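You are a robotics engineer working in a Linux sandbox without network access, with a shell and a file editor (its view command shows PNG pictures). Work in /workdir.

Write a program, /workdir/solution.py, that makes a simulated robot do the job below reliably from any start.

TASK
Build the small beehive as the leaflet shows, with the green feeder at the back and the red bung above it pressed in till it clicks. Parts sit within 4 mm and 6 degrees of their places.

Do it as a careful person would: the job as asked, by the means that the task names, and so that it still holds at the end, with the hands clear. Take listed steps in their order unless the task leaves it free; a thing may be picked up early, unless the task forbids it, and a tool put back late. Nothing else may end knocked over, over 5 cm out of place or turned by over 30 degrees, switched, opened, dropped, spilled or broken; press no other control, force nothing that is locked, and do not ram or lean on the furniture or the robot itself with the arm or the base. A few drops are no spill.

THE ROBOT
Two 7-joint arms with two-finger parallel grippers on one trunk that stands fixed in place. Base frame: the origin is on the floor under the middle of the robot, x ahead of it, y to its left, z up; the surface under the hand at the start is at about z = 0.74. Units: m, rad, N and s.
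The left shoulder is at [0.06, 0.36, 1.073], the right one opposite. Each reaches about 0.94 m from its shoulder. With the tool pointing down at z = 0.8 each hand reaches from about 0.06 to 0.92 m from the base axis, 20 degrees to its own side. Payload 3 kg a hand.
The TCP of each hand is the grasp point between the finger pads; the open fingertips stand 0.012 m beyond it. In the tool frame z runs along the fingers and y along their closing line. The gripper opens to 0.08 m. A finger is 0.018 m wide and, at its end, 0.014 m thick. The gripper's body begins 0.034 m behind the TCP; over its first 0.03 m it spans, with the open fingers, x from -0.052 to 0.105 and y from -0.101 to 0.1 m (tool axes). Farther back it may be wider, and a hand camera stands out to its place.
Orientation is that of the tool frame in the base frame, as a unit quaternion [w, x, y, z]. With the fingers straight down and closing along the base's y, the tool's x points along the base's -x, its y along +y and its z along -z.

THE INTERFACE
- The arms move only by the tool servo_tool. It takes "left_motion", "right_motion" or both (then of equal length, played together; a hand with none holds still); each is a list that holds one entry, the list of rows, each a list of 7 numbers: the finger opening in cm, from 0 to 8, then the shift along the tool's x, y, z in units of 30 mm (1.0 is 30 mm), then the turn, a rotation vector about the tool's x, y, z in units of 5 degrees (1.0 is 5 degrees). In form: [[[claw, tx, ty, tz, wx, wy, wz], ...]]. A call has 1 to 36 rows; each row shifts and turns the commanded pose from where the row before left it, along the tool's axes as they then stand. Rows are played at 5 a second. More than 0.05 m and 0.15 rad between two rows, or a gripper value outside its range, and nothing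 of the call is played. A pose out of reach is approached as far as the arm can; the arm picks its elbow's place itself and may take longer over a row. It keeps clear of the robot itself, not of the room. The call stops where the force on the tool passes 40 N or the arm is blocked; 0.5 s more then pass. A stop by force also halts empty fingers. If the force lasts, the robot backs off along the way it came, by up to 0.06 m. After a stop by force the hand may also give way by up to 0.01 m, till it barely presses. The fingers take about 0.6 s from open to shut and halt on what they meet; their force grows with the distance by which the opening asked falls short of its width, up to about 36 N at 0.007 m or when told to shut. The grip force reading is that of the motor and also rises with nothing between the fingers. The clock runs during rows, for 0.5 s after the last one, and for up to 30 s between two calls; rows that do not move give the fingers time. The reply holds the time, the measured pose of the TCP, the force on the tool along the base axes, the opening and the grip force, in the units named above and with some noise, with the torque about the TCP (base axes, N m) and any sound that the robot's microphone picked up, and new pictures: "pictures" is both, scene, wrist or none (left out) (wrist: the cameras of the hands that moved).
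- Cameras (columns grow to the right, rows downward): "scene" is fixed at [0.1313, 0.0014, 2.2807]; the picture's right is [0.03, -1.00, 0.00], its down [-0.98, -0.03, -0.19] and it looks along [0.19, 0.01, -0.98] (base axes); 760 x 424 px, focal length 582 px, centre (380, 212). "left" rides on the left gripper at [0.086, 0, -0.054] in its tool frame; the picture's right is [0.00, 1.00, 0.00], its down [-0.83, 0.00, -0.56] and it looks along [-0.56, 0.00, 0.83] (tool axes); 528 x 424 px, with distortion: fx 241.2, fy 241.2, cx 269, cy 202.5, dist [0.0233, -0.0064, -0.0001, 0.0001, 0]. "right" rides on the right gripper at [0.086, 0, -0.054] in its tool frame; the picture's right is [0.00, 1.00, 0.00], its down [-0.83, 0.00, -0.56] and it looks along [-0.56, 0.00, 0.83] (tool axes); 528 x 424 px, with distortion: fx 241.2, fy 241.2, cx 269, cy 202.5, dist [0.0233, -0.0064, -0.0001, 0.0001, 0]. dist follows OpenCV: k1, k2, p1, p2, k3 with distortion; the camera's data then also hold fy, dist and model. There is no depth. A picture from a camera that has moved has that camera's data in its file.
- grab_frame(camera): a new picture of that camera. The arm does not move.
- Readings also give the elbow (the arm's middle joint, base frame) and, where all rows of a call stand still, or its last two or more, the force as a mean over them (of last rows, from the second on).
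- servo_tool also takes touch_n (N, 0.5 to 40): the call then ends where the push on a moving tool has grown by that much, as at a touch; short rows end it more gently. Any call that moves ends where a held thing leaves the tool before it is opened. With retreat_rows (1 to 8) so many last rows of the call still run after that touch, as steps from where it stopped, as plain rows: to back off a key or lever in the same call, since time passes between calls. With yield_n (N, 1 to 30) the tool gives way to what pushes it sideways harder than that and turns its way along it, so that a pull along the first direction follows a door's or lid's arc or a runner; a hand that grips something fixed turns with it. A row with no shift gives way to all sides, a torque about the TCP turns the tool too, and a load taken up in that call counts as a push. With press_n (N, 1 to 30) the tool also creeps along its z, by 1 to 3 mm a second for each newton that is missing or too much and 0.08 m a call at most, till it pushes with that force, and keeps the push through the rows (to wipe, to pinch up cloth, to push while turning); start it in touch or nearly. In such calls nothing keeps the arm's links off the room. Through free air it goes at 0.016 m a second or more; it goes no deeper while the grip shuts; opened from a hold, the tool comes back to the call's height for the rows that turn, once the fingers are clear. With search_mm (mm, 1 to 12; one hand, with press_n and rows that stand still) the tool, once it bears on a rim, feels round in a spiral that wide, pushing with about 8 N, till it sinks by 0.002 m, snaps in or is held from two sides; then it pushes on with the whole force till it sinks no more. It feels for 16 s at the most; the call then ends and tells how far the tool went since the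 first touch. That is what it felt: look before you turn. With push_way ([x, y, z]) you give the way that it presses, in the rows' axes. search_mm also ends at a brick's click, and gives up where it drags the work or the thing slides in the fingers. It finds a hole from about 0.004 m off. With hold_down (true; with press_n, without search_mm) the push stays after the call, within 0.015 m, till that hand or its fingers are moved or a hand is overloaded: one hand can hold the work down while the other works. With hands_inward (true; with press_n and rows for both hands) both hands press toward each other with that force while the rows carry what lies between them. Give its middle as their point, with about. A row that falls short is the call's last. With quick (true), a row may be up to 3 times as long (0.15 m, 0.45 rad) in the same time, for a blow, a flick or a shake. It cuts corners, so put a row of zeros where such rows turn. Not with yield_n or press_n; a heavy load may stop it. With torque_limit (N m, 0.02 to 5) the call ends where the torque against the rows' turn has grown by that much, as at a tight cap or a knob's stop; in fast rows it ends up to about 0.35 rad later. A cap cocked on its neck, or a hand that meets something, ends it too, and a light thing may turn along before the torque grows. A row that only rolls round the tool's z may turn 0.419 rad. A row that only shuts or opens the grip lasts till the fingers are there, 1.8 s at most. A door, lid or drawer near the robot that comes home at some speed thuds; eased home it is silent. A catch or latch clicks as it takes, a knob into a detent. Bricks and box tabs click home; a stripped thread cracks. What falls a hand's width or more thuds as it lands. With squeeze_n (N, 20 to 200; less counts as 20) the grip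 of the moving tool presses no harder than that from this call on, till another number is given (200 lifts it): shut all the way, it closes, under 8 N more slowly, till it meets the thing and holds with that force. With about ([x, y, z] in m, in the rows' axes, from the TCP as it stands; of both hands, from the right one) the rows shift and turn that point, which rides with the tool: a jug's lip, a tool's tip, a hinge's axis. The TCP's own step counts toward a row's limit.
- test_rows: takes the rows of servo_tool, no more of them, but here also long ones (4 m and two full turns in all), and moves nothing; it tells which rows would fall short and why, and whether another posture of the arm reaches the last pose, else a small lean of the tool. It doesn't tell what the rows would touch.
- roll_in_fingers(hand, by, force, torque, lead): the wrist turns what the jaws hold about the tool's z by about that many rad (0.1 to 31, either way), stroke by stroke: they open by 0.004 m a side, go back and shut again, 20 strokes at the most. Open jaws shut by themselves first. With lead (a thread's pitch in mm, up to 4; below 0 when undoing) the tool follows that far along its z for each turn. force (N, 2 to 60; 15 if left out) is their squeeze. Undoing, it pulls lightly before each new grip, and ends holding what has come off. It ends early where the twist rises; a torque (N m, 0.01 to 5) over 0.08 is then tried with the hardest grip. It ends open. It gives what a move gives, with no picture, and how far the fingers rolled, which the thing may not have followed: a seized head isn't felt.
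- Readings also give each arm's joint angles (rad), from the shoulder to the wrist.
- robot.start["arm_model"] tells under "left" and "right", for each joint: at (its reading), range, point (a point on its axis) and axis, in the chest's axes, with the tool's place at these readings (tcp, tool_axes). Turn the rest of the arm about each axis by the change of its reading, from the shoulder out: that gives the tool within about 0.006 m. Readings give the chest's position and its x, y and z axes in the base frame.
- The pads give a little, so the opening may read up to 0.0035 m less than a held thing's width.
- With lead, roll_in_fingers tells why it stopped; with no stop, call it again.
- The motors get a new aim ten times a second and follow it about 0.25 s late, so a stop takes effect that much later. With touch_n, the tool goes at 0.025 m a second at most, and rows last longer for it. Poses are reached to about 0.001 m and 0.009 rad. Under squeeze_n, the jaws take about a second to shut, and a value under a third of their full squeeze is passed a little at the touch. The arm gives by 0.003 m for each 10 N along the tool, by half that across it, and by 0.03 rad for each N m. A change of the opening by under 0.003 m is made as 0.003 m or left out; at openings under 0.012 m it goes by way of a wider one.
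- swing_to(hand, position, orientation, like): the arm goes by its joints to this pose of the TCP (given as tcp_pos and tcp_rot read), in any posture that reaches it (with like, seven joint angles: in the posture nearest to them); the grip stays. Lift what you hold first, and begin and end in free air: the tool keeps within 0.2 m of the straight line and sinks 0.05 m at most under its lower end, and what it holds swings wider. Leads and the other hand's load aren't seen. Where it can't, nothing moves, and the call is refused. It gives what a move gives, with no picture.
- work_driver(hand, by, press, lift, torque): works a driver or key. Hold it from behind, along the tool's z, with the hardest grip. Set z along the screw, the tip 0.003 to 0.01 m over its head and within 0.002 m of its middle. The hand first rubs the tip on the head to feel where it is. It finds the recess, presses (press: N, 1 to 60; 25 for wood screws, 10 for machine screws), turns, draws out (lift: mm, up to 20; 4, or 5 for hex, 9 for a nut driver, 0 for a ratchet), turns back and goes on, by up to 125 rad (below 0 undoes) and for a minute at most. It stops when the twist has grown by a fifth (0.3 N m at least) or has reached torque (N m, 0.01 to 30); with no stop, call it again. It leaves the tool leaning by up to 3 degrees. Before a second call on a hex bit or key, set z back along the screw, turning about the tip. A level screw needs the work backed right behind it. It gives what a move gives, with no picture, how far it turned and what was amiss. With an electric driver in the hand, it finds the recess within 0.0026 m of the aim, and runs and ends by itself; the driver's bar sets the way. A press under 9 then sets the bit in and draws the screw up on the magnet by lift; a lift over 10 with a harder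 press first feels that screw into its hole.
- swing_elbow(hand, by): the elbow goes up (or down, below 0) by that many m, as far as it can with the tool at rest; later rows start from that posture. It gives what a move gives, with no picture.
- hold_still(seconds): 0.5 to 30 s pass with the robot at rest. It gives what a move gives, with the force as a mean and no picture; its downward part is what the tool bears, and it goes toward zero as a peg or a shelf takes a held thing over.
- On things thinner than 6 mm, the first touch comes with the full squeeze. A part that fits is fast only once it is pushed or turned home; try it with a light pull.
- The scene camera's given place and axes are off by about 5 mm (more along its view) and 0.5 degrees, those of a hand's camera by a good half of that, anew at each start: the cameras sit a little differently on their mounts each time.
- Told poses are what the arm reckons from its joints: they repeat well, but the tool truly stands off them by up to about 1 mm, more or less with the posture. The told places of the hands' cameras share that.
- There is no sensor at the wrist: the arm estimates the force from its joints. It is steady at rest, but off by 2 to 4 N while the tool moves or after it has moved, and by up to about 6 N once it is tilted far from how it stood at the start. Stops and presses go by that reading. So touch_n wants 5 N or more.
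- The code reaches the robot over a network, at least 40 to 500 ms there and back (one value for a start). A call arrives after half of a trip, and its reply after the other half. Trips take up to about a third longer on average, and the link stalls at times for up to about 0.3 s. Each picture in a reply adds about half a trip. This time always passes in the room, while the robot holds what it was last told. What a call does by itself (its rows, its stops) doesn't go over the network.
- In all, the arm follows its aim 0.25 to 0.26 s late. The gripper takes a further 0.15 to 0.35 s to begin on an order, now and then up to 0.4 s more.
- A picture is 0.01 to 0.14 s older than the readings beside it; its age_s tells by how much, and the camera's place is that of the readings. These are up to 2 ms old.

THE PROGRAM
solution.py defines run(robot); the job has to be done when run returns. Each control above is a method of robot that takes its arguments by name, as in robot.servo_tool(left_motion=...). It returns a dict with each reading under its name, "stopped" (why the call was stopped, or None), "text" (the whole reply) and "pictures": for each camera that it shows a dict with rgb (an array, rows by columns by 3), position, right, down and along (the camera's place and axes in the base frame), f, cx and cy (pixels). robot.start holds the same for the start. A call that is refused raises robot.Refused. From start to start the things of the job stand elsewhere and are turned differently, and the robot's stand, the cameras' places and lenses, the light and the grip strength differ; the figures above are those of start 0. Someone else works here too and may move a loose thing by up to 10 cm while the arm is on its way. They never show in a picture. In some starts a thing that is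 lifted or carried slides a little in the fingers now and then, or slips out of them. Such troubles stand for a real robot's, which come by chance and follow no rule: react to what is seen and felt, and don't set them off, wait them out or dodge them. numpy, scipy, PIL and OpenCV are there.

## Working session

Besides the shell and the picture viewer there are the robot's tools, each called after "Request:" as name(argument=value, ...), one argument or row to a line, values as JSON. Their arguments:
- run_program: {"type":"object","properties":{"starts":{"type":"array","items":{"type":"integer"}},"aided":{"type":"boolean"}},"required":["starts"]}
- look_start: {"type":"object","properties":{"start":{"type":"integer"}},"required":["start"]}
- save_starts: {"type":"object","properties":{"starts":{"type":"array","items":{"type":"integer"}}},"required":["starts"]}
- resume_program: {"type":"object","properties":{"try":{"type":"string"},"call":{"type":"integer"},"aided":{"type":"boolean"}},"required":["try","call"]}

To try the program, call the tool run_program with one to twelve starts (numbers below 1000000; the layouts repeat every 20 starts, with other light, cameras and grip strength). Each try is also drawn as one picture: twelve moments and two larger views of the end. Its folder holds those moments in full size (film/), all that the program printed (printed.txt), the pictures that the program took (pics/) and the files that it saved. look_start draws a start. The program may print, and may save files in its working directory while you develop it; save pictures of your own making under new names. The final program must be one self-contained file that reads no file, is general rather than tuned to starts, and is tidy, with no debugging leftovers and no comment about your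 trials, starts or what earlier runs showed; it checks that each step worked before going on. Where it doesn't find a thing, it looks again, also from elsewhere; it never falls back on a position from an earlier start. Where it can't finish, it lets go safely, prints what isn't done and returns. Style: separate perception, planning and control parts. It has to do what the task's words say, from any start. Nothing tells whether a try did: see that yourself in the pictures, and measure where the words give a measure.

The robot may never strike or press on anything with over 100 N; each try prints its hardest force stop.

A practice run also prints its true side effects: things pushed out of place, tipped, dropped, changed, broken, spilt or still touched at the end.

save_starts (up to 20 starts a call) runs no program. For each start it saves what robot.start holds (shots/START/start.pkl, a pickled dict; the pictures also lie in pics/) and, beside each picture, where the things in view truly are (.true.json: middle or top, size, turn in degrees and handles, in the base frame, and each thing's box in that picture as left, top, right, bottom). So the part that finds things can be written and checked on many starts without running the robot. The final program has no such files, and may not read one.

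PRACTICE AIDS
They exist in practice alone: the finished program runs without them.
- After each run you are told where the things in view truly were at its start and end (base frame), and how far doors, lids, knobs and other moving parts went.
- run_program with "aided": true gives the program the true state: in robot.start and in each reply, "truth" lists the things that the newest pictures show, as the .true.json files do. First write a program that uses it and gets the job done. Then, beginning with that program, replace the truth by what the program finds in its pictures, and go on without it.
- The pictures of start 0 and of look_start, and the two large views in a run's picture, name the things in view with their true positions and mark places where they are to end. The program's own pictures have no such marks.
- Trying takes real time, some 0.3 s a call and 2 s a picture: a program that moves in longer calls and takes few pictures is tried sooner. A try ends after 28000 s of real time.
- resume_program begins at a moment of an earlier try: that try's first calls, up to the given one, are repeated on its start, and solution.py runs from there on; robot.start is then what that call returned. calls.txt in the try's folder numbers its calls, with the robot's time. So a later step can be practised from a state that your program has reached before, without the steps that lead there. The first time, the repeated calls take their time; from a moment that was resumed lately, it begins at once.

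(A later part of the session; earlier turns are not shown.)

```bash
cd /workdir/dev/src; cat a_geometry.py b_shapes.py
```

```text
"""Builds the small beehive of the leaflet with two arms and their hand cameras.

Lengths are in mm and angles in degrees. A pose is a 4 x 4 matrix, in the base frame unless
its name says otherwise. The file runs from the bottom layer up: geometry, the shapes of the
parts, perception, planning, control, and last the job itself.
"""
import re
from collections import namedtuple
from contextlib import contextmanager, suppress
from functools import cached_property, lru_cache
from itertools import islice, product
from operator import attrgetter

import cv2
import numpy as np
from numpy.linalg import inv, norm
from scipy.ndimage import binary_opening, distance_transform_edt, gaussian_filter, label
from scipy.spatial import KDTree
from scipy.spatial.transform import Rotation


# ==========================================================================================
# Geometry
# ==========================================================================================

def shift(x=0.0, y=0.0, z=0.0):
    pose = np.eye(4)
    pose[:3, 3] = x, y, z
    return pose


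def turn(x=0.0, y=0.0, z=0.0):
    """The pose that turns by this rotation vector."""
    pose = np.eye(4)
    pose[:3, :3] = cv2.Rodrigues(np.radians([x, y, z]))[0]
    return pose


def motion(six):
    """The pose with this shift and rotation vector."""
    return shift(*six[:3]) @ turn(*six[3:])


def offset(first, second):
    """Shift and rotation vector from one pose to another, in the axes of the first."""
    step = inv(first) @ second
    return np.r_[step[:3, 3], Rotation.from_matrix(step[:3, :3]).as_rotvec(degrees=True)]


def apply(pose, points):
    return points @ pose[:3, :3].T + pose[:3, 3]


def raised(pose, height):
    return shift(z=height) @ pose


def wrap(angle):
    return (angle + 180.0) % 360.0 - 180.0


def bearing(vector):
    return np.degrees(np.arctan2(vector[1], vector[0]))


def slant(pose):
    """The angle between the pose's z axis and straight up."""
    return np.degrees(np.arccos(np.clip(pose[2, 2], -1.0, 1.0)))


class Solid:
    """A convex body of one material between two polygons with equally many corners."""

    def __init__(self, first, second, material):
        self.material = material
        self.corners = np.vstack([first, second]).astype(float)
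        count = len(first)
        ring = np.arange(count)
        following = np.roll(ring, -1)
        faces = [ring, ring + count, *np.c_[ring, following, following + count, ring + count]]
        self.faces = [self.corners[face] for face in faces]
        self.planes = np.array([self._plane(face) for face in self.faces])
        ends = np.r_[ring, ring + count, ring], np.r_[following, following + count, ring + count]
        self.edges = np.stack([self.corners[ends[0]], self.corners[ends[1]]], axis=1)

    def _plane(self, polygon):
        middle = polygon.mean(axis=0)
        normal = np.cross(polygon - middle, np.roll(polygon, -1, axis=0) - middle).sum(axis=0)
        normal *= np.sign(normal @ (middle - self.corners.mean(axis=0))) / norm(normal)
        return np.r_[normal, normal @ middle]

    def contains(self, points):
        return np.all(points @ self.planes[:, :3].T < self.planes[:, 3], axis=1)

    def meet(self, origin, rays):
        """How far along each ray it enters the solid (inf if never), and through which face."""
        rate = self.planes[:, :3] @ rays.T
        rate[rate == 0] = 1e-12
        reach = (self.planes[:, 3] - self.planes[:, :3] @ origin)[:, None] / rate
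        entries = np.where(rate < 0, reach, -np.inf)
        entry, leave = entries.max(axis=0), np.where(rate > 0, reach, np.inf).min(axis=0)
        return np.where((0 < entry) & (entry < leave), entry, np.inf), entries.argmax(axis=0)


def prism(polygon, axis, low, high, material):
    """A polygon drawn out along one axis (0, 1 or 2)."""
    return Solid(*(np.insert(np.array(polygon, float), axis, at, axis=1) for at in (low, high)),
                 material)


def box(x0, x1, y0, y1, z0, z1, material):
    return prism([(x0, y0), (x1, y0), (x1, y1), (x0, y1)], 2, z0, z1, material)


def cone(lower_radius, upper_radius, z0, z1, material, x=0.0, y=0.0):
    angles = np.linspace(0, 2 * np.pi, 28, endpoint=False)
    rims = ([(x + radius * np.cos(a), y + radius * np.sin(a), z) for a in angles]
            for radius, z in ((lower_radius, z0), (upper_radius, z1)))
    return Solid(*rims, material)


class Shape:
    """A rigid thing as convex solids. Turned by `period` about its z, it is the same again."""

    def __init__(self, solids, period=180):
        self.solids, self.period = solids, period
        self.corners = np.vstack([solid.corners for solid in solids])
        self.low, self.high = self.corners.min(axis=0), self.corners.max(axis=0)
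        self.middle = (self.low + self.high) / 2
        self.radius = norm(self.corners - self.middle, axis=1).max()

    @cached_property
    def edge_points(self):
        """Points about 1.5 mm apart on all edges, and the direction of the edge at each."""
        points, ways = [], []
        for start, end in np.vstack([solid.edges for solid in self.solids]):
            length = norm(end - start)
            count = max(1, int(length / 1.5))
            points.append(start + np.outer((np.arange(count) + 0.5) / count, end - start))
            ways.append(np.tile((end - start) / length, (count, 1)))
        return np.vstack(points), np.vstack(ways)

    @cached_property
    def skin(self):
        """Points strewn evenly over the outer faces, with their normals and materials."""
        chance, share = np.random.default_rng(0), min(6, self.radius / 10) ** 2
        found = []
        for solid in self.solids:
            for face, plane in zip(solid.faces, solid.planes):
                for second, third in zip(face[1:], face[2:]):
                    area = norm(np.cross(second - face[0], third - face[0])) / 2
                    mixes = chance.dirichlet((1, 1, 1), int(area / share + chance.random()))
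                    found += [(point, plane[:3], solid.material)
                              for point in mixes @ [face[0], second, third]]
        points, normals, materials = map(np.array, zip(*found))
        covered = np.any([solid.contains(points + normals / 100) for solid in self.solids], axis=0)
        order = chance.permutation(np.flatnonzero(~covered))
        return points[order], normals[order], materials[order]

    @cached_property
    def cloud(self):
        """Points on the edges and faces, for keeping the hand clear of them."""
        points, normals, _ = self.skin
        return np.vstack([self.edge_points[0][::2], points[normals[:, 2] > -0.5]])

    def symmetries(self):
        return [turn(z=angle) for angle in range(0, 360, self.period or 15)]


class Thing:
    """A shape, where it is believed to be, and the thing that it sits in (if any)."""

    def __init__(self, name, shape, pose=None, carrier=None):
        self.name, self.shape, self.pose, self.carrier = name, shape, pose, carrier

    @property
    def middle(self):
        return apply(self.pose, self.shape.middle)

    @property
    def heights(self):
        return apply(self.pose, self.shape.corners)[:, 2]

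    def intrudes(self, other):
        """Whether a good share of this thing lies well inside the other."""
        points, normals, _ = self.shape.skin
        inner = apply(inv(other.pose) @ self.pose, (points - 2.5 * normals)[:300])
        return np.any([solid.contains(inner) for solid in other.shape.solids], axis=0).mean() > 0.08


def cast(things, origin, rays):
    """Depth, material and upward part of the surface normal where rays first meet a thing."""
    depth, upward = np.full(len(rays), np.inf), np.ones(len(rays))
    material = np.full(len(rays), "table", dtype=object)
    units = rays / norm(rays, axis=1, keepdims=True)
    for thing in things:
        near = np.flatnonzero(
            norm(np.cross(units, thing.middle - origin), axis=1) < thing.shape.radius)
        if not near.size:
            continue
        own_origin, own_rays = apply(inv(thing.pose), origin), rays[near] @ thing.pose[:3, :3]
        for solid in thing.shape.solids:
            distance, face = solid.meet(own_origin, own_rays)
            first = distance < depth[near] - 1e-6
            hit = near[first]
            depth[hit], material[hit] = distance[first], solid.material
            upward[hit] = solid.planes[face[first], :3] @ thing.pose[2, :3]
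    return depth, material, upward


def from_above(things, xs, ys):
    """Height (-inf where there is nothing) and material of the things at these places."""
    far = 1e6
    rays = np.c_[xs - xs.mean(), ys - ys.mean(), np.full(len(xs), -far)] / far
    depth, material, _ = cast(things, np.array([xs.mean(), ys.mean(), far]), rays)
    return far - depth, material


def distance_to_segment(point, start, end):
    """As seen from above."""
    way, to_point = (end - start)[:2], (point - start)[:2]
    return norm(to_point - way * np.clip(to_point @ way / max(way @ way, 1e-9), 0, 1))


# ==========================================================================================
# The parts and the hand. Each part stands on z = 0 of its own frame; +y is the hive's back.
# ==========================================================================================

SIDES = (-1, 1)
SLOT_PITCH = 34.0


def floor_shape():
    solids = [box(-80, 80, -144.6, 109.7, 14, 28, "brown"),
              box(-57.5, 57.5, 87, 101, 28, 44, "brown")]
    for s in SIDES:
        solids += [box(s * 50, s * 76, -143.6, 108.7, 0, 14, "brown"),
                   box(s * 57.5, s * 71.5, -85.8, 101, 28, 44, "brown"),
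                   box(s * 65.5, s * 71.5, -101, -85.8, 28, 42.3, "brown")]
    for s, e in product(SIDES, SIDES):
        guide = np.array([(0, 28), (7.7, 28), (7.7, 55), (3, 55), (0, 52)])
        solids += [prism((guide + (72.5, 0)) * (s, 1), 1, e * 75.2, e * 110, "brown"),
                   prism((guide + (102, 0)) * (e, 1), 0, s * 52, s * 72.7, "brown")]
    return Shape(solids, period=360)


def entrance_shape():
    return Shape([box(-64.5, 64.5, -7, 7, 8.3, 15.4, "red"),
                  *(box(s * 14.3, s * 64.5, -7, 7, 0, 8.3, "red") for s in SIDES)])


def rack_solids(bottom, top):
    """Two notched walls on which five frames hang."""
    solids = []
    for s in SIDES:
        solids.append(box(s * 57.5, s * 65.5, -87, 87, 0, bottom, "pine"))
        for middle in np.arange(-2.5, 3) * SLOT_PITCH:
            tooth = np.array([(-9, bottom), (-9, top - 2), (-7, top),
                              (7, top), (9, top - 2), (9, bottom)]) + (middle, 0)
            solids.append(prism(tooth, 0, s * 57.5, s * 65.5, "pine"))
    return solids


def body_shape():
    solids = rack_solids(93.3, 105.3)
    wall = np.array([(0, 0), (6, 0), (6, 113.3), (1.4, 113.3), (0, 111.8)])
    for s in SIDES:
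        solids += [prism((wall + (65.5, 0)) * (s, 1), 1, -101, 101, "blue"),
                   prism((wall + (95, 0)) * (s, 1), 0, -71.5, 71.5, "blue"),
                   box(-65.5, 65.5, s * 87, s * 95, 0, 105.3, "pine")]
    return Shape(solids)


def stand_shape():
    solids = [box(-71.5, 71.5, -87, 87, 0, 5, "pine")]
    for s in SIDES:
        solids += [box(s * 57.4, s * 65.5, -87, 87, 5, 86, "pine"),
                   box(s * 65.5, s * 71.5, -87, 87, 5, 98, "pine")]
        for middle in np.arange(-2.5, 3) * SLOT_PITCH:
            y0, y1 = np.clip([middle - 8.6, middle + 8.6], -87, 87)
            solids.append(box(s * 57.4, s * 65.5, y0, y1, 86, 98, "pine"))
    return Shape(solids)


def comb_shape():
    return Shape([box(-64.5, 64.5, -7.5, 7.5, 76, 86, "pine"),
                  box(-46.5, 46.5, -6, 6, 0, 6, "pine"),
                  box(-46.5, 46.5, -3, 3, 6, 76, "wax"),
                  *(box(s * 46.5, s * 52.5, -6, 6, 0, 76, "pine") for s in SIDES)])


def feeder_shape():
    return Shape([box(-64.5, 64.5, -7.5, 7.5, 76, 86, "green"),
                  box(-52.5, 52.5, -7.5, 7.5, 0, 76, "green"),
                  box(-49.3, 49.3, -4.4, 4.4, 84, 86.02, "trough")])


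FEED_HOLE, CAGE_HOLE = (30.0, 68.2), (-36.0, -17.1)


def board_shape():
    return Shape([box(-64.7, 64.7, -94.3, 94.3, 0, 5.6, "pine"),
                  box(-6.6, 6.6, -24.6, 24.6, 5.6, 22.4, "brown"),
                  cone(10.3, 10.3, 4, 5.62, "hole", *FEED_HOLE),
                  cone(7.5, 7.5, 4, 5.62, "hole", *CAGE_HOLE)], period=360)


def cage_shape():
    return Shape([cone(4, 6.6, 0, 3, "yellow"), cone(6.6, 6.6, 3, 40.8, "yellow"),
                  cone(11.6, 11.6, 40.8, 55.6, "yellow")], period=0)


def bung_shape():
    return Shape([cone(9.8, 9.8, 0, 6, "cork"), cone(14, 14, 6, 18.4, "crimson"),
                  cone(14, 12, 18.4, 20.2, "crimson")], period=0)


def roof_shape():
    return Shape([box(-7.7, 7.7, -115.5, 115.5, 62, 81.8, "slate"),
                  prism([(-80, 0), (80, 0), (80, 36), (0, 61.6), (-80, 36)], 1, -110, 110, "white"),
                  *(prism([(0, 67.6), (s * 87, 39.5), (s * 87, 33.8), (0, 61.9)],
                          1, -116.3, 116.3, "slate") for s in SIDES)])


def block_shape():
    return Shape([box(-25, 25, -25, 25, 0, 30, "pine"), cone(8, 8, 28, 30.02, "dark")], period=90)


def hand_boxes(opening):
    """Fingers, casing, camera and wrist as rows (x0, x1, y0, y1, z0, z1) in the tool frame."""
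    boxes = [(-25, 25, -101, 101, -100, -34), (-52, -20, -17, 17, -100, -38),
             (20, 108, -16, 16, -100, -50), (-50, 50, -50, 50, -300, -100)]
    for s, (thickness, tip) in product(SIDES, ((14.5, 12), (18.5, -3), (22.5, -9), (27, -15))):
        faces = sorted([s * opening / 2, s * (opening / 2 + thickness)])
        boxes.append((-9, 9, *faces, -34, tip))
    return np.array(boxes, float)


@lru_cache(maxsize=None)
def hand_shape(opening):
    """The hand with a margin round it, for leaving out what it hides in a picture."""
    grown = hand_boxes(opening) + np.tile([-2.5, 2.5], 3)
    return Shape([box(*limits, "robot") for limits in grown])
```

```bash
cd /workdir/dev/src; sed -n 1,380p c_perception.py
```

```text
# ==========================================================================================
# Perception
# ==========================================================================================

# Red, green and blue of an upward face of each material, the table's being 1.
COLOURS = {"table": (1.00, 1.00, 1.00), "white": (0.95, 0.95, 0.95), "hole": (0.60, 0.53, 0.43),
           "blue": (0.57, 0.76, 0.98), "pine": (1.15, 1.01, 0.82), "brown": (0.75, 0.52, 0.36),
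           "red": (1.12, 0.57, 0.43), "crimson": (0.95, 0.44, 0.45), "green": (0.32, 0.58, 0.40),
           "slate": (0.38, 0.47, 0.45), "yellow": (1.25, 1.08, 0.33), "wax": (1.00, 0.75, 0.25),
           "cork": (1.10, 0.92, 0.72), "trough": (0.06, 0.11, 0.075), "dark": (0.10, 0.10, 0.08),
           "robot": (np.nan,) * 3}
# Mixes of red, green and blue in which hue counts for more than brightness, as shadows come and go.
OPPONENT = np.array([[1, -1, 0], [0, -0.7, 0.7], [0.17, 0.17, 0.17]], np.float32)


def tint(colours):
    """Hue and its strength, whatever the brightness."""
    return colours[..., :2] / np.maximum(colours[..., 2:], 0.02)


class Camera:
    """What is learnt about a hand's camera: how it sits on its mount, how it sees the table."""

    def __init__(self):
        self.mount = np.eye(4)
        self.white = None

    def balance(self, views):
        """Takes the table's colour to be the commonest bright hue in pictures of the table."""
        pixels = np.vstack([view.raw[:260:4, 100:430:4].reshape(-1, 3) for view in views])
        pixels = pixels[pixels[:, 1] > max(np.median(pixels[:, 1]), 1)]
        hues = pixels[:, ::2] / pixels[:, 1:2]
        counts, *bins = np.histogram2d(*hues.T, bins=40, range=[(0.9, 1.3), (0.7, 1.1)])
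        commonest = np.unravel_index(cv2.GaussianBlur(counts, (0, 0), 1.5).argmax(), counts.shape)
        hue = [edges[index] + 0.005 for edges, index in zip(bins, commonest)]
        self.white = np.median(pixels[norm(hues - hue, axis=1) < 0.04], axis=0)

    def colours(self, materials, upward):
        """The colours to expect of faces whose normals have this upward part (NaN on the robot)."""
        plain = np.array([COLOURS[material] for material in materials]).reshape(-1, 3)
        shade = 0.55 + 0.45 * np.clip(upward, 0, 1)
        return np.minimum(plain * shade[:, None], 253 / self.white) @ OPPONENT.T


class View:
    """One picture, freed of distortion, with the camera's pose and the hands at that moment."""

    def __init__(self, picture, camera, hands):
        """The first of the hands is the one that carries the camera."""
        self.camera, self.hands = camera, hands
        self.told = shift(*1000 * np.array(picture["position"]))
        axes = np.array([picture["right"], picture["down"], picture["along"]]).T
        self.told[:3, :3] = Rotation.from_matrix(axes).as_matrix()
        self.pose = self.told @ camera.mount
        self.lens = np.array([[picture["f"], 0, picture["cx"]],
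                              [0, picture.get("fy", picture["f"]), picture["cy"]], [0, 0, 1]])
        self.size = picture["rgb"].shape[1::-1]
        maps = cv2.initUndistortRectifyMap(self.lens, np.array(picture.get("dist", [0.0] * 5)),
                                           None, self.lens, self.size, cv2.CV_32FC1)
        smooth = cv2.GaussianBlur(picture["rgb"].astype(np.float32), (0, 0), 0.7)
        self.raw = cv2.remap(smooth, *maps, cv2.INTER_CUBIC, borderMode=cv2.BORDER_REPLICATE)
        self._likeness = {}

    def project(self, points):
        """The pixels and depths of points."""
        seen = apply(inv(self.pose), points) @ self.lens.T
        return seen[:, :2] / np.maximum(seen[:, 2:], 1e-3), seen[:, 2]

    def cast(self, things, pixels):
        rays = np.c_[pixels, np.ones(len(pixels))] @ inv(self.lens).T @ self.pose[:3, :3].T
        return cast([*self.hands, *things], self.pose[:3, 3], rays)

    @cached_property
    def opponent(self):
        return (self.raw / self.camera.white).astype(np.float32) @ OPPONENT.T

    @cached_property
    def unhidden(self):
        """1 where no hand is in the way."""
        columns, rows = np.meshgrid(*(np.arange(1.5, side, 4) for side in self.size))
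        free = np.isinf(self.cast([], np.c_[columns.ravel(), rows.ravel()])[0])
        return cv2.resize(free.reshape(rows.shape).astype(np.float32), self.size)

    def likeness(self, material):
        """How much each pixel looks like an upward face of the material, from 0 to 1."""
        if material not in self._likeness:
            wanted = self.camera.colours([material], [1.0])[0]
            hue, strength = self.opponent[..., :2], norm(wanted[:2])
            misfit = (np.log(np.maximum(self.opponent[..., 2] / wanted[2], 0.01)) / 0.35) ** 2
            if material == "table":
                misfit += (norm(hue, axis=2) / 0.025) ** 2
            else:
                along = hue @ wanted[:2] / strength
                across = hue @ (wanted[1], -wanted[0]) / strength
                misfit += ((np.log(np.maximum(along / strength, 0.01)) / 0.4) ** 2
                           + (across / (0.012 + 0.12 * strength)) ** 2)
            self._likeness[material] = (np.exp(-misfit / 2) * self.unhidden).astype(np.float32)
        return self._likeness[material]


def top_templates(group, cell):
    """The group from above about its first thing's middle, as {(material, height): kernel}.

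    A kernel is positive on the material and negative in a band round it.
    """
    middle, fine = group[0].middle, 3
    half = int(max(norm(t.middle - middle) + t.shape.radius for t in group) / cell) + 4
    side = 2 * half + 1
    steps = (np.arange(side * fine) - (side * fine - 1) / 2) * cell / fine
    xs, ys = np.meshgrid(steps, steps)
    height, material = from_above(group, xs.ravel() + middle[0], ys.ravel() + middle[1])
    height = np.maximum(height, 0).reshape(xs.shape).astype(np.float32)
    material = material.reshape(xs.shape)

    def grown(image, by):
        return cv2.dilate(image, cv2.getStructuringElement(
            cv2.MORPH_ELLIPSE, (2 * int(by * fine / cell) + 1,) * 2))

    in_the_open = height > grown(height, 16) - 40
    names = [name for name in set(material[in_the_open]) - {"table", "hole", "trough", "dark"}
             if np.sum(in_the_open & (material == name)) * (cell / fine) ** 2 > 200]
    kernels = {}
    for name in names:
        inside = in_the_open & (material == name)
        spread = grown(height * inside, 9)
        band = (spread > 0) & (material != name)
        weights = (inside / inside.sum() - band / band.sum()) * fine ** 2 / len(names)
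        levels = 6 * np.round(np.where(inside, height, spread) / 6)
        for level in np.unique(levels[inside]):
            kernels[name, level] = cv2.resize((weights * (levels == level)).astype(np.float32),
                                              (side, side), interpolation=cv2.INTER_AREA)
    return kernels


def layer(views, images, corner, cell, size):
    """A level map from the corner on: the mean of what the views' images hold for each place."""
    total, weight = 0.0, 0.3
    grid = shift(*corner) @ np.diag([cell, cell, 1.0, 1.0])
    for view, image in zip(views, images):
        to_picture = view.lens @ (inv(view.pose) @ grid)[:3, [0, 1, 3]]
        ahead = np.add.outer(np.arange(size[1]) * to_picture[2, 1],
                             np.arange(size[0]) * to_picture[2, 0]) + to_picture[2, 2] > 0
        value, unhidden = (
            ahead * cv2.warpPerspective(each, to_picture, size,
                                        flags=cv2.INTER_LINEAR | cv2.WARP_INVERSE_MAP)
            for each in (image, view.unhidden))
        total, weight = total + value, weight + unhidden
    return (total / weight).astype(np.float32)


def search(group, views, area, count=3, cell=3.0):
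    """The likeliest slides and turns of the group, with its middle in (x0, y0, x1, y1).

    Returns (score, motion) pairs, the best first.
    """
    kernels = top_templates(group, cell)
    side = len(next(iter(kernels.values())))
    corner = np.array(area[:2]) - side // 2 * cell
    size = tuple(int(extent / cell) + side for extent in np.subtract(area[2:], area[:2]))
    layers = {(material, level): layer(views, [view.likeness(material) for view in views],
                                       (*corner, level), cell, size) for material, level in kernels}
    period = group[0].shape.period if slant(group[0].pose) < 10 else 360
    angles = np.arange(0, max(period, 1), min(15, np.degrees(5 / (side * cell / 2))))
    best, best_angle = -np.inf, 0.0
    for angle in angles:
        turning = cv2.getRotationMatrix2D((side // 2, side // 2), -angle, 1.0)
        score = sum(cv2.matchTemplate(layers[key], cv2.warpAffine(kernel, turning, (side, side)),
                                      cv2.TM_CCORR) for key, kernel in kernels.items())
        best_angle = np.where(score > best, angle, best_angle)
        best = np.maximum(score, best)
    found = []
    for _ in range(count):
        row, column = np.unravel_index(best.argmax(), best.shape)
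        place = shift(area[0] + column * cell, area[1] + row * cell)
        found.append((best[row, column],
                      place @ turn(z=best_angle[row, column]) @ shift(*-group[0].middle[:2])))
        cv2.circle(best, (int(column), int(row)), int(20 / cell), -1.0, -1)
    return found


class Unexplained:
    """Where views show a shape's colours though the scene has no such colours there."""

    STEP = 2

    def __init__(self, shape, views, scene):
        self.shape, self.views = shape, views
        self.points, self.normals, materials = (each[:300] for each in shape.skin)
        self.materials, self.kinds = np.unique(materials, return_inverse=True)
        self.depths, self.gains = zip(*(self._weigh(view, scene) for view in views))

    def _weigh(self, view, scene):
        """The scene's depth, and how much better each material explains a pixel than the scene."""
        seen = tint(view.opponent[::self.STEP, ::self.STEP])
        pixels = self.STEP * np.indices(seen.shape[:2])[::-1].reshape(2, -1).T
        depth, expected, _ = (each.reshape(seen.shape[:2]) for each in view.cast(scene, pixels))
        misfits = {}
        for material in {*expected.ravel(), *self.materials}:
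            wanted = tint(view.camera.colours([material], [0.7]))[0]
            tolerance = 0.1 + norm(wanted) / 4
            misfits[material] = np.minimum(norm(seen - wanted, axis=2) / tolerance, 2)
        as_it_is = sum(np.where(expected == name, misfit, 0) for name, misfit in misfits.items())
        gains = np.nan_to_num([as_it_is + 0.25 - 1.5 * misfits[name] for name in self.materials])
        gains[:, [0, -1]] = gains[:, :, [0, -1]] = 0
        return depth, gains.astype(np.float32)

    def spots(self, area, table, on_table, count=2, cell=6.0):
        """Places above the area (x0, y0, x1, y1) where all views agree on the boldest colour.

        High places count only over usable table, which leaves out the pictures on the leaflet.
        """
        boldness = norm(tint(self.views[0].camera.colours(self.materials, [0.7])), axis=1)
        boldest = np.argmax(boldness * np.bincount(self.kinds))
        images = [cv2.resize(np.maximum(gains[boldest], -0.5), view.size)
                  for view, gains in zip(self.views, self.gains)]
        size = tuple(int(extent / cell) + 1 for extent in np.subtract(area[2:], area[:2]))
        heights = table + np.arange(cell, 210, cell)
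        votes = np.array([layer(self.views, images, (*area[:2], z), cell, size) for z in heights])
        votes = gaussian_filter(np.maximum(votes, 0) ** 3, self.shape.radius / cell / 3)
        places = np.array([*area[:2], heights[0]]) + cell * np.indices(votes.shape)[::-1].T
        votes = votes.T * (on_table(places) | (places[..., 2] < table + 30))
        for _ in range(count):
            spot = places[np.unravel_index(votes.argmax(), votes.shape)]
            votes[norm(places - spot, axis=3) < self.shape.radius] = 0
            yield spot

    def explained(self, turns, middles):
        """How much the shape would explain at each of these turns and places of its middle."""
        total, points = 0.0, self.points - self.shape.middle
        for view, depths, gains in zip(self.views, self.depths, self.gains):
            to_eye = np.einsum("pij,pi->pj", turns, view.pose[:3, 3] - middles)
            to_picture = view.lens @ view.pose[:3, :3].T @ turns
            seen = (points - to_eye[:, None]) @ to_picture.transpose(0, 2, 1)
            depth = np.maximum(seen[..., 2], 20)
            column, row = (
                np.clip(seen[..., axis] / depth / self.STEP + 0.5, 0, side - 1).astype(int)
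                for axis, side in enumerate(depths.shape[::-1]))
            facing = np.maximum(to_eye @ self.normals.T - np.sum(points * self.normals, axis=1), 0)
            total += np.sum(gains[self.kinds, row, column] * facing / depth
                            * (depth < depths[row, column] + 4), axis=1)
        return total

    def poses(self, spot, table, count=24):
        """Poses near the spot, turned any way, in which the shape explains most; the best first."""
        chance, radius = np.random.default_rng(0), self.shape.radius
        corners = self.shape.corners - self.shape.middle

        def best_of(turns, middles, rivals):
            middles[:, 2] = np.maximum(middles[:, 2], table - (turns[:, 2] @ corners.T).min(axis=1))
            scores = self.explained(turns, middles).reshape(-1, rivals)
            best = scores.argmax(axis=1) + rivals * np.arange(len(scores))
            return turns[best], middles[best], scores.max(axis=1)

        turns = Rotation.from_quat(chance.normal(size=(300 * count, 4))).as_matrix()
        middles = spot + chance.normal(0, radius / 5, (len(turns), 3))
        turns, middles, _ = best_of(turns, middles, 300)
        for spread in np.geomspace(0.3, 0.02, 40):
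            steps = chance.normal(0, spread, (count, 40, 6))
            steps[:, 0] = 0
            steps = steps.reshape(-1, 6)
            turns, middles, scores = best_of(
                Rotation.from_rotvec(steps[:, 3:]).as_matrix() @ np.repeat(turns, 40, axis=0),
                np.repeat(middles, 40, axis=0) + steps[:, :3] * radius / 2, 40)
        poses = np.array([shift(*middle) for middle in middles])
        poses[:, :3, :3] = turns
        return [pose @ shift(*-self.shape.middle) for pose in poses[np.argsort(-scores)]]


# Points on a thing's edges (in its own frame) that a view should show. For each: the axis that
# the edge runs along, the direction across it in the picture, the steps in colour and in tint that
# way, whether it is near the camera, and how much wider to search for that.
Outline = namedtuple("Outline", "view thing points axis across step tint_step near zoom")


def outline(view, thing, scene):
    points, ways = thing.shape.edge_points
    pixels, depth = view.project(apply(thing.pose, points))
    along = view.project(apply(thing.pose, points + ways))[0] - pixels
    length = norm(along, axis=1)
    thinned = np.arange(len(points)) * 0.618 % 1 < length / 2
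    keep = np.flatnonzero((depth > 20) & thinned & (length * depth > 0.25 * view.lens[0, 0])
                          & np.all((pixels > 9) & (pixels < np.subtract(view.size, 10)), axis=1))
    keep = keep[view.cast(scene, pixels[keep])[0] > depth[keep] - 0.7]
    across = along[keep, ::-1] * (-1, 1) / length[keep, None]
    beside = pixels[keep] + across * np.array([-1.6, -0.05, 0.05, 1.6])[:, None, None]
    far, material, upward = view.cast(scene, beside.reshape(-1, 2))
    colours = view.camera.colours(material, upward).reshape(4, -1, 3)
    far = np.minimum(far, 1e4)
    far, material, upward = (each.reshape(4, -1) for each in (far, material, upward))
    step, wide_step = colours[2] - colours[1], colours[3] - colours[0]
    contrast = norm(step, axis=1)
    relief = (abs(far[2] - far[1]) > 2) | (abs(upward[2] - upward[1]) > 0.2)
    near = depth[keep] < 170
    use = np.where(near, (relief | (contrast > 0.09)) & np.isfinite(contrast)
                   & (material[0] == material[1]) & (material[2] == material[3]),
                   (contrast > 0.09) & (norm(wide_step - step, axis=1) < 0.4 * contrast))
    return Outline(view, thing, *(each[use] for each in (
        points[keep], np.abs(ways[keep]).argmax(axis=1), across, step,
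        tint(colours[2]) - tint(colours[1]), near, np.clip(150 / depth[keep], 1, 3))))


def pad_outline(view):
    """The plain edges of the rubber pads on the camera's own hand, opened wide."""
    ends = np.array([[(8.8, 43, 9.1), (8.8, 47.8, 9.1)], [(-8.8, 43.5, -5.9), (-8.8, 47, -5.9)],
                     [(8.8, 49.3, 7), (8.8, 49.3, -4)]])
    ends = np.vstack([ends, ends * (1, -1, 1)])
    points = np.linspace(ends[:, 0], ends[:, 1], 6, axis=1).reshape(-1, 3)
    hand, count = view.hands[0], len(points)
    first, last = (view.project(apply(hand.pose, ends[:, end]))[0] for end in (0, 1))
    across = (last - first)[:, ::-1] * (-1, 1) / norm(last - first, axis=1, keepdims=True)
    return Outline(view, hand, points, np.zeros(count, int), np.repeat(across, 6, axis=0),
                   np.zeros((count, 3)), np.zeros((count, 2)), np.ones(count, bool), np.ones(count))


def find_edges(line, reach):
    """For each point of the outline, the pixel of the matching edge within reach (or NaN).

    From afar an edge must show the expected step in colour. Close up, the hand's shadow
    decides which side is the brighter, so there only the tint must not step the wrong way.
    """
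    pixels, _ = line.view.project(apply(line.thing.pose, line.points))
    offsets = np.arange(-reach - 1, reach + 1.1, 0.5)
    across = line.across * line.zoom[:, None]
    profile = 0.0
    for aside in (-1.2, 0, 1.2):
        at = (pixels + aside * across[:, ::-1] * (1, -1))[:, None]
        at = (at + across[:, None] * offsets[:, None]).astype(np.float32)
        profile = profile + cv2.remap(line.view.opponent, at, None, cv2.INTER_CUBIC,
                                      borderMode=cv2.BORDER_REPLICATE) / 3
    slope, near = profile[:, 2:] - profile[:, :-2], line.near[:, None]
    size = np.where(near, 0.15, norm(line.step, axis=1, keepdims=True))
    rise = np.where(near, norm(slope, axis=2), np.einsum("ijk,ik->ij", slope, line.step) / size)
    before, here, after = rise[:, :-2], rise[:, 1:-1], rise[:, 2:]
    tinted = np.einsum("ijk,ik->ij", tint(profile[:, 4:]) - tint(profile[:, :-4]), line.tint_step)
    agreement = np.where(near, tinted >= 0.1 * np.sum(line.tint_step ** 2, axis=1)[:, None] - 1e-3,
                         here / (norm(slope[:, 1:-1], axis=2) + 1e-9))
    peak = (here >= before) & (here > after) & (here > 0.006 + 0.045 * size) & (agreement > 0.5)
    offsets = offsets[2:-2]
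    merit = (peak * np.sqrt(np.clip(here / size, 0, 0.3)) * agreement ** 2
             * np.exp(-(offsets / reach) ** 2))
    chosen = np.arange(len(pixels)), merit.argmax(axis=1)
    bend = np.minimum(before[chosen] - 2 * here[chosen] + after[chosen], -1e-9)
    distance = offsets[chosen[1]] + 0.25 * (before[chosen] - after[chosen]) / bend
    return pixels + across * np.where(merit[chosen] > 0, distance, np.nan)[:, None]


class Freedom:
    """Things or views that may move together, about their frames, by about so much."""

    def __init__(self, movers, frames, leeway):
        self.frames = dict(zip(movers, frames))
        self.leeway = np.array(leeway, float)
        self.used = np.zeros(6)

    def move(self, step):
        self.used += step
        for mover, frame in self.frames.items():
            mover.pose = frame @ motion(step) @ inv(frame) @ mover.pose


def together(group, leeway, frame=None):
    return Freedom(group, [group[0].pose if frame is None else frame] * len(group), leeway)


def each_alike(views, mm, degrees):
    return Freedom(views, [view.pose for view in views], [mm] * 3 + [degrees] * 3)


def edge_equations(line, edges, freedoms):
    """How far the outline lies off the edges found, and how that changes with the freedoms."""
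    view, seen = line.view, ~np.isnan(edges[:, 0])
    points = apply(line.thing.pose, line.points[seen])
    across = line.across[seen] / line.zoom[seen, None]
    pixels, depth = view.project(points)
    gradient = np.c_[across, -np.sum(across * pixels, axis=1)] @ view.lens / depth[:, None]
    gradient = gradient @ view.pose[:3, :3].T
    slopes = np.zeros((len(points), len(freedoms), 6))
    for index, freedom in enumerate(freedoms):
```

```bash
cd /workdir/dev/src; sed -n 381,740p c_perception.py
```

```text
        for mover, sign in ((line.thing, 1), (view, -1)):
            if mover in freedom.frames:
                frame = freedom.frames[mover]
                local = gradient @ frame[:3, :3]
                slopes[:, index] += sign * np.c_[
                    local, np.radians(np.cross(apply(inv(frame), points), local))]
    return np.sum(across * (pixels - edges[seen]), axis=1), slopes.reshape(-1, 6 * len(freedoms))


def outlines(things, views, scene):
    lines = (outline(view, thing, scene) for view, thing in product(views, things))
    return [line for line in lines if len(line.points)]


def align(lines, freedoms, reach):
    """Uses the freedoms to lay the outlines on the edges within reach of them."""
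    stiffness = np.concatenate([freedom.leeway for freedom in freedoms]) ** -2
    for _ in range(2):
        edges = [find_edges(line, reach) for line in lines]
        for tolerance in (reach / 2, reach / 3, reach / 5):
            matrix = np.diag(stiffness)
            pull = stiffness * np.concatenate([freedom.used for freedom in freedoms])
            for line, found in zip(lines, edges):
                miss, slopes = edge_equations(line, found, freedoms)
                weighted = slopes.T / (1 + (miss / tolerance) ** 2) / (1 + (reach / 8) ** 2)
                matrix += weighted @ slopes
                pull += weighted @ miss
            for freedom, step in zip(freedoms, np.linalg.solve(matrix, -pull).reshape(-1, 6)):
                freedom.move(step)


def fit(scene, views, freedoms, reaches=(8, 4, 2.5)):
    """Aligns all things of the scene that have a freedom, from coarse to fine."""
    things = [thing for thing in scene if any(thing in freedom.frames for freedom in freedoms)]
    for reach in reaches:
        align(outlines(things, views, scene), freedoms, reach)


def support(lines, graded=False):
    """The share of the outlines that the pictures show where they should be.

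    Short edges count for more than their length, so that a slide along the long ones shows.
    If graded, an edge counts the less the further off it lies.
    """
    shown, expected = 0.0, 1.5
    for line in lines:
        pixels, _ = line.view.project(apply(line.thing.pose, line.points))
        miss = norm(find_edges(line, 3) - pixels, axis=1) / line.zoom
        weights = np.bincount(line.axis)[line.axis] ** -0.5
        shown += (weights * (1 - graded * miss ** 2))[miss < 1].sum()
        expected += weights.sum()
    return shown / expected


def colour_match(thing, views, scene):
    """The share of the thing's surface in sight that the pictures show in its proper colour."""
    points, normals, materials = (each[:500] for each in thing.shape.skin)
    points, normals = apply(thing.pose, points), normals @ thing.pose[:3, :3].T
    matching, in_sight = 0.0, 1e-9
    for view in views:
        pixels, depth = view.project(points)
        area = np.sum(normals * (view.pose[:3, 3] - points), axis=1) / depth ** 3
        keep = (area > 0) & (depth > 20) & np.all((pixels > 0) & (pixels < view.size), axis=1)
        keep[keep] = view.cast(scene, pixels[keep])[0] > depth[keep] - 0.7
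        columns, rows = pixels[keep].astype(int).T
        wanted = tint(view.camera.colours(materials[keep], normals[keep, 2]))
        misfit = norm(tint(view.opponent[rows, columns]) - wanted, axis=1)
        matching += area[keep] @ (misfit < 0.2 + 0.4 * norm(wanted, axis=1))
        in_sight += area[keep].sum()
    return matching / in_sight


def best_guess(group, guesses, movers, refine, head_start=0.02):
    """Refines the group from each guess (a motion) and leaves the movers as the best one did.

    `refine` returns the support that it reached. The first guess is the expected one: another
    must beat it by the head start.
    """
    start = best = [mover.pose for mover in movers]
    best_support, to_beat = 0.0, -1.0
    for number, guess in enumerate(guesses):
        for mover, pose in zip(movers, start):
            mover.pose = guess @ pose if mover in group else pose
        shown = refine()
        if shown > to_beat:
            best_support, best = shown, [mover.pose for mover in movers]
            to_beat = shown + (0.01 if number else head_start)
        if to_beat > 0.97:
            break
    for mover, pose in zip(movers, best):
        mover.pose = pose
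    return best_support


def about(frame, step):
    """The step, given in the frame's axes, as a motion in the base frame."""
    return frame @ step @ inv(frame)


class World:
    """What is believed about the table and the things on it, and how pictures correct that."""

    AREA = (200.0, -620.0, 1020.0, 760.0)
    CELL = 5.0
    FOUND = 0.5

    def __init__(self):
        self.table = 740.0
        self.usable = None
        self.things = []

    def all_but(self, excepted):
        return [thing for thing in self.things if thing not in excepted]

    def group(self, thing):
        """Everything that slides with the thing, the one that stands on the table first."""
        root = thing.carrier or thing
        return [root] + [other for other in self.things if other.carrier is root]

    def discover(self, groups, views):
        """Finds the groups anywhere on the table and, with them, how the cameras are mounted.

        Returns the things that the pictures do not bear out.
        """
        for group in groups:
            _, move = search(group, views, self.AREA, count=1)[0]
            for thing in group:
                thing.pose = move @ thing.pose
        self.things = [thing for group in groups for thing in group]
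        self.calibrate(views)
        self.trace_table(views)
        return [group[0] for group in groups
                if not self.locate(group[0], views, None, either_way=True)
                and not self.locate(group[0], views, 2000, either_way=True)]

    def calibrate(self, views):
        """Fits the cameras' mounts to the things far off and to the hands' own pads close by."""
        mounts = {view.camera: each_alike([v for v in views if v.camera is view.camera], 3, 0.3)
                  for view in views}
        height = together(self.things, (0.01, 0.01, 1.5, 0.01, 0.01, 0.01), shift(550, 0, 740))
        freedoms = [height, *mounts.values(),
                    *(together([view, view.hands[0]], [0.6] * 3 + [0.05] * 3) for view in views),
                    *(self.sliding(thing) for thing in self.things if not thing.carrier)]
        fit(self.things, views, freedoms, reaches=(8, 4))
        for reach in (5, 3, 2.5):
            align(outlines(self.things, views, self.things) + [pad_outline(view) for view in views],
                  freedoms, reach)
        self.table += height.used[2]
        for camera, freedom in mounts.items():
            camera.mount = camera.mount @ motion(freedom.used)

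    def trace_table(self, views):
        """Maps where things can stand: the bare table, the known things and the gaps between."""
        def within(distance, cells):
            return distance_transform_edt(~cells) * self.CELL < distance

        size = tuple(self._cells(np.array([self.AREA[2:]]))[0])
        likeness = layer(views, [view.likeness("table") for view in views],
                         (*self.AREA[:2], self.table), self.CELL, size)
        patches, _ = label(binary_opening(likeness > 0.35, np.ones((7, 7))))
        taken = np.zeros(likeness.shape, np.uint8)
        for thing in self.things:
            corners = self._cells(apply(thing.pose, thing.shape.corners))
            cv2.fillConvexPoly(taken, cv2.convexHull(corners), 1)
        bare = (patches > 0) & np.isin(patches, patches[within(35, taken > 0)])
        self.usable = ~within(70, ~within(70, bare | (taken > 0)))

    def _cells(self, points):
        inside = np.clip(points[..., :2], self.AREA[:2], self.AREA[2:])
        return ((inside - self.AREA[:2]) / self.CELL).astype(np.int32)

    def on_table(self, points):
        """Which of the points lie over usable table."""
        cells = self._cells(points)
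        return np.pad(self.usable, (0, 1))[cells[..., 1], cells[..., 0]]

    def shove(self, root, pose):
        """Notes that a thing, with all that sits in it, has come to this pose."""
        move = pose @ inv(root.pose)
        for thing in self.group(root):
            thing.pose = move @ thing.pose

    @contextmanager
    def supposing(self, root, pose):
        """For the while, the thing is taken to have come to this pose."""
        before = root.pose
        self.shove(root, pose)
        try:
            yield
        finally:
            self.shove(root, before)

    def sliding(self, thing):
        """The freedom of the thing's group to slide and turn on the table."""
        group = self.group(thing)
        spin = 10 if group[0].shape.period or slant(group[0].pose) > 10 else 0.01
        return together(group, (20, 20, 0.4, 0.15, 0.15, spin), shift(*group[0].middle))

    def play(self, thing):
        """The freedoms of the thing's group on the table and of its members in their seats."""
        return [self.sliding(thing),
                *(together([rider], (0.5, 0.5, 0.2, 0.2, 0.2, 0.3), shift(*rider.middle))
                  for rider in self.group(thing)[1:])]

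    def levelled(self, pose):
        """The pose standing flat on the table."""
        return shift(*pose[:2, 3], self.table) @ turn(z=bearing(pose[:2, 0]))

    def _area(self, thing, radius):
        return np.clip(np.add.outer([-radius, radius], thing.middle[:2]),
                       self.AREA[:2], self.AREA[2:]).ravel()

    def locate(self, thing, views, radius, either_way=False):
        """Corrects the place of the thing's group, searching that far round; True if it is seen."""
        group = self.group(thing)
        root, before = group[0], [t.pose for t in group]
        guesses = [np.eye(4)]
        if radius:
            found = search(group, views, self._area(root, radius))
            guesses += [move for score, move in found if score > 0.05]
        if root.shape.period == 360 and slant(root.pose) < 10:
            half_turn = about(shift(*root.middle), turn(z=180))
            guesses += [move @ half_turn for move in guesses[0 if either_way else 1:]]
        guesses = self._distinct(root, guesses)
        shown = self._best_fit(group, guesses, views, lambda: self.play(thing))
        if shown < self.FOUND:
            for member, pose in zip(group, before):
                member.pose = pose
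        return shown >= self.FOUND

    def support(self, things, views):
        return support(outlines(things, views, self.things))

    def _best_fit(self, group, guesses, views, freedoms, head_start=0.02, credit=lambda: 1.0):
        def refine():
            fit(self.things, views, freedoms())
            return self.support(group, views) * credit()

        return best_guess(group, guesses, self.things, refine, head_start)

    @staticmethod
    def _distinct(root, guesses):
        """The guesses turned, where the shape allows it, as little as possible; no two alike."""
        kept = []
        for guess in guesses:
            same = [guess @ about(root.pose, symmetry) for symmetry in root.shape.symmetries()]
            guess = max(same, key=lambda move: np.trace(move[:3, :3]))
            steps = [offset(other @ root.pose, guess @ root.pose) for other in kept]
            if all(norm(step[:3]) > 6 or (root.shape.period and norm(step[3:]) > 5)
                   for step in steps):
                kept.append(guess)
        return kept

    def measure_hive(self, floor, views):
        """Fits the hive afresh to close views, each but the first of which may be a little off.

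        Returns its support; if that is poor, the hive is left as it was.
        """
        group = self.group(floor)
        before = [thing.pose for thing in group]
        self.shove(floor, self.levelled(floor.pose))
        for part in group[1:]:
            part.pose = part.home if part.seated else part.pose
        freedoms = [*self.play(floor), *(each_alike([view], 1.2, 0.2) for view in views[1:])]
        fit(self.things, views, freedoms, reaches=(5, 2.5, 2.5))
        shown = self.support(group, views)
        if shown < self.FOUND:
            for thing, pose in zip(group, before):
                thing.pose = pose
        return shown

    def has_moved(self, thing, view):
        """Whether a view from afar shows the thing's group well off its believed place."""
        group = self.group(thing)
        before = [member.pose for member in group]
        shown = self._best_fit(group, [np.eye(4)], [view], lambda: self.play(thing))
        moved = shown < 0.25 or norm(offset(before[0], group[0].pose)) > 6
        for member, pose in zip(group, before):
            member.pose = pose
        return moved

    def measure_grip(self, part, tool, views, slips=(), turns=()):
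        """Fits the held part, which may have slid down in the fingers; returns its support.

        It may also lie further along between them by one of the slips, or have one of the turns.
        """
        def refine():
            freedom = together([part], leeway, tool)
            for reach in (4, 2.5):
                align(lines, [freedom], reach)
            return support(lines, graded=True)

        lengthwise = turn(z=bearing(tool[:2, 1]) - 90)[:3, 0]
        guesses = [*(shift(z=-slide) for slide in (0, 3, 5, 7, 9)),
                   *(shift(*slip * lengthwise) for slip in slips),
                   *(about(tool, turn(y=angle)) for angle in turns)]
        leeway = (0.6, 0.3, 0.5, 0.3, 1.0 if turns else 0.3, 0.3 if part.shape.period else 0.01)
        lines = outlines([part], views, self.things)
        best_guess([part], guesses, [part], refine, head_start=0.1)
        return support(lines)

    def belies_grip(self, part, tool, views):
        """Whether the views show that the part is not in the fingers, or further along in them."""
        if sum(len(line.points) for line in outlines([part], views, self.things)) < 10:
            return False  # Something hides it.
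        believed = part.pose
        slips = np.r_[-96:-19:4, 20:97:4] if part.shape.period and not part.carrier else ()
        shown = self.measure_grip(part, tool, views, slips=slips)
        moved, part.pose = norm((part.pose - believed)[:2, 3]), believed
        return shown < 0.4 or moved > 10

    def measure_landed(self, part, views, seats, others=()):
        """Fits a part that should lie in or hang above one of the seats, or else at other poses.

        Returns its support.
        """
        def credit():
            seated = any(norm((seat - part.pose)[:3, 3] * (1, 1, 0.3)) < 12 for seat in seats)
            if not seated and any(map(part.intrudes, self.all_but([part]))):
                return 0.0
            return min(1.0, colour_match(part, views, self.things) / 0.75)

        # Height and tilts; a round part may also stand on its head.
        hang_ups = [(0, 0, 0), (6, 0, 0), (13, 0, 0), (20, 0, 0), (5, 0, 5), (5, 0, -5), (4, 3, 0),
                    (4, -3, 0), (10, 0, 9), (10, 0, -9)] + [(6, 180, 0)] * (not part.shape.period)
        poses = [seat @ about(shift(*part.shape.middle), motion((0, 0, z, x, y, 0)))
                 for seat, (z, x, y) in product(seats, hang_ups)]
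        return self._best_fit([part], [pose @ inv(part.pose) for pose in [*poses, *others]], views,
                              lambda: [together([part], [2] * 6, shift(*part.middle))],
                              head_start=0.1, credit=credit)

    def locate_fallen(self, part, views, radius, seats):
        """Finds a part that may be in one of the seats or lie any way round; True if it is seen."""
        def turned(poses, rotations):
            return [pose @ about(shift(*part.shape.middle), turn(*rotation))
                    for pose, rotation in product(poses, rotations)]

        def colours_at(pose):
            part.pose = pose
            return colour_match(part, views, self.things)

        before, area = part.pose, self._area(part, radius)
        upright = Thing(part.name, part.shape, shift(z=self.table))
        others = [move @ upright.pose for _, move in search([upright], views, area)]
        if part.shape.period == 360:
            others += turned(others, [(0, 0, 180)])
        elif not part.shape.period:
            others += turned(others, [(180, 0, 0)])
        clues = Unexplained(part.shape, views, self.all_but([part]))
        for spot in clues.spots(area, self.table, self.on_table):
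            poses = clues.poses(spot, self.table)
            others += poses[:3] + sorted(poses[3:], key=colours_at)[-5:]
        self.measure_landed(part, views, seats, others)
        rolls = [angle * axis for angle in (8, -8, 45, -45, 90, -90, 180) for axis in np.eye(3)]
        shown = self.measure_landed(part, views, seats, [part.pose, *turned([part.pose], rolls)])
        if shown < 0.45:
            part.pose = before
        elif norm(offset(part.pose, self.levelled(part.pose))) < 4:
            part.pose = self.levelled(part.pose)
        return shown >= 0.45
```

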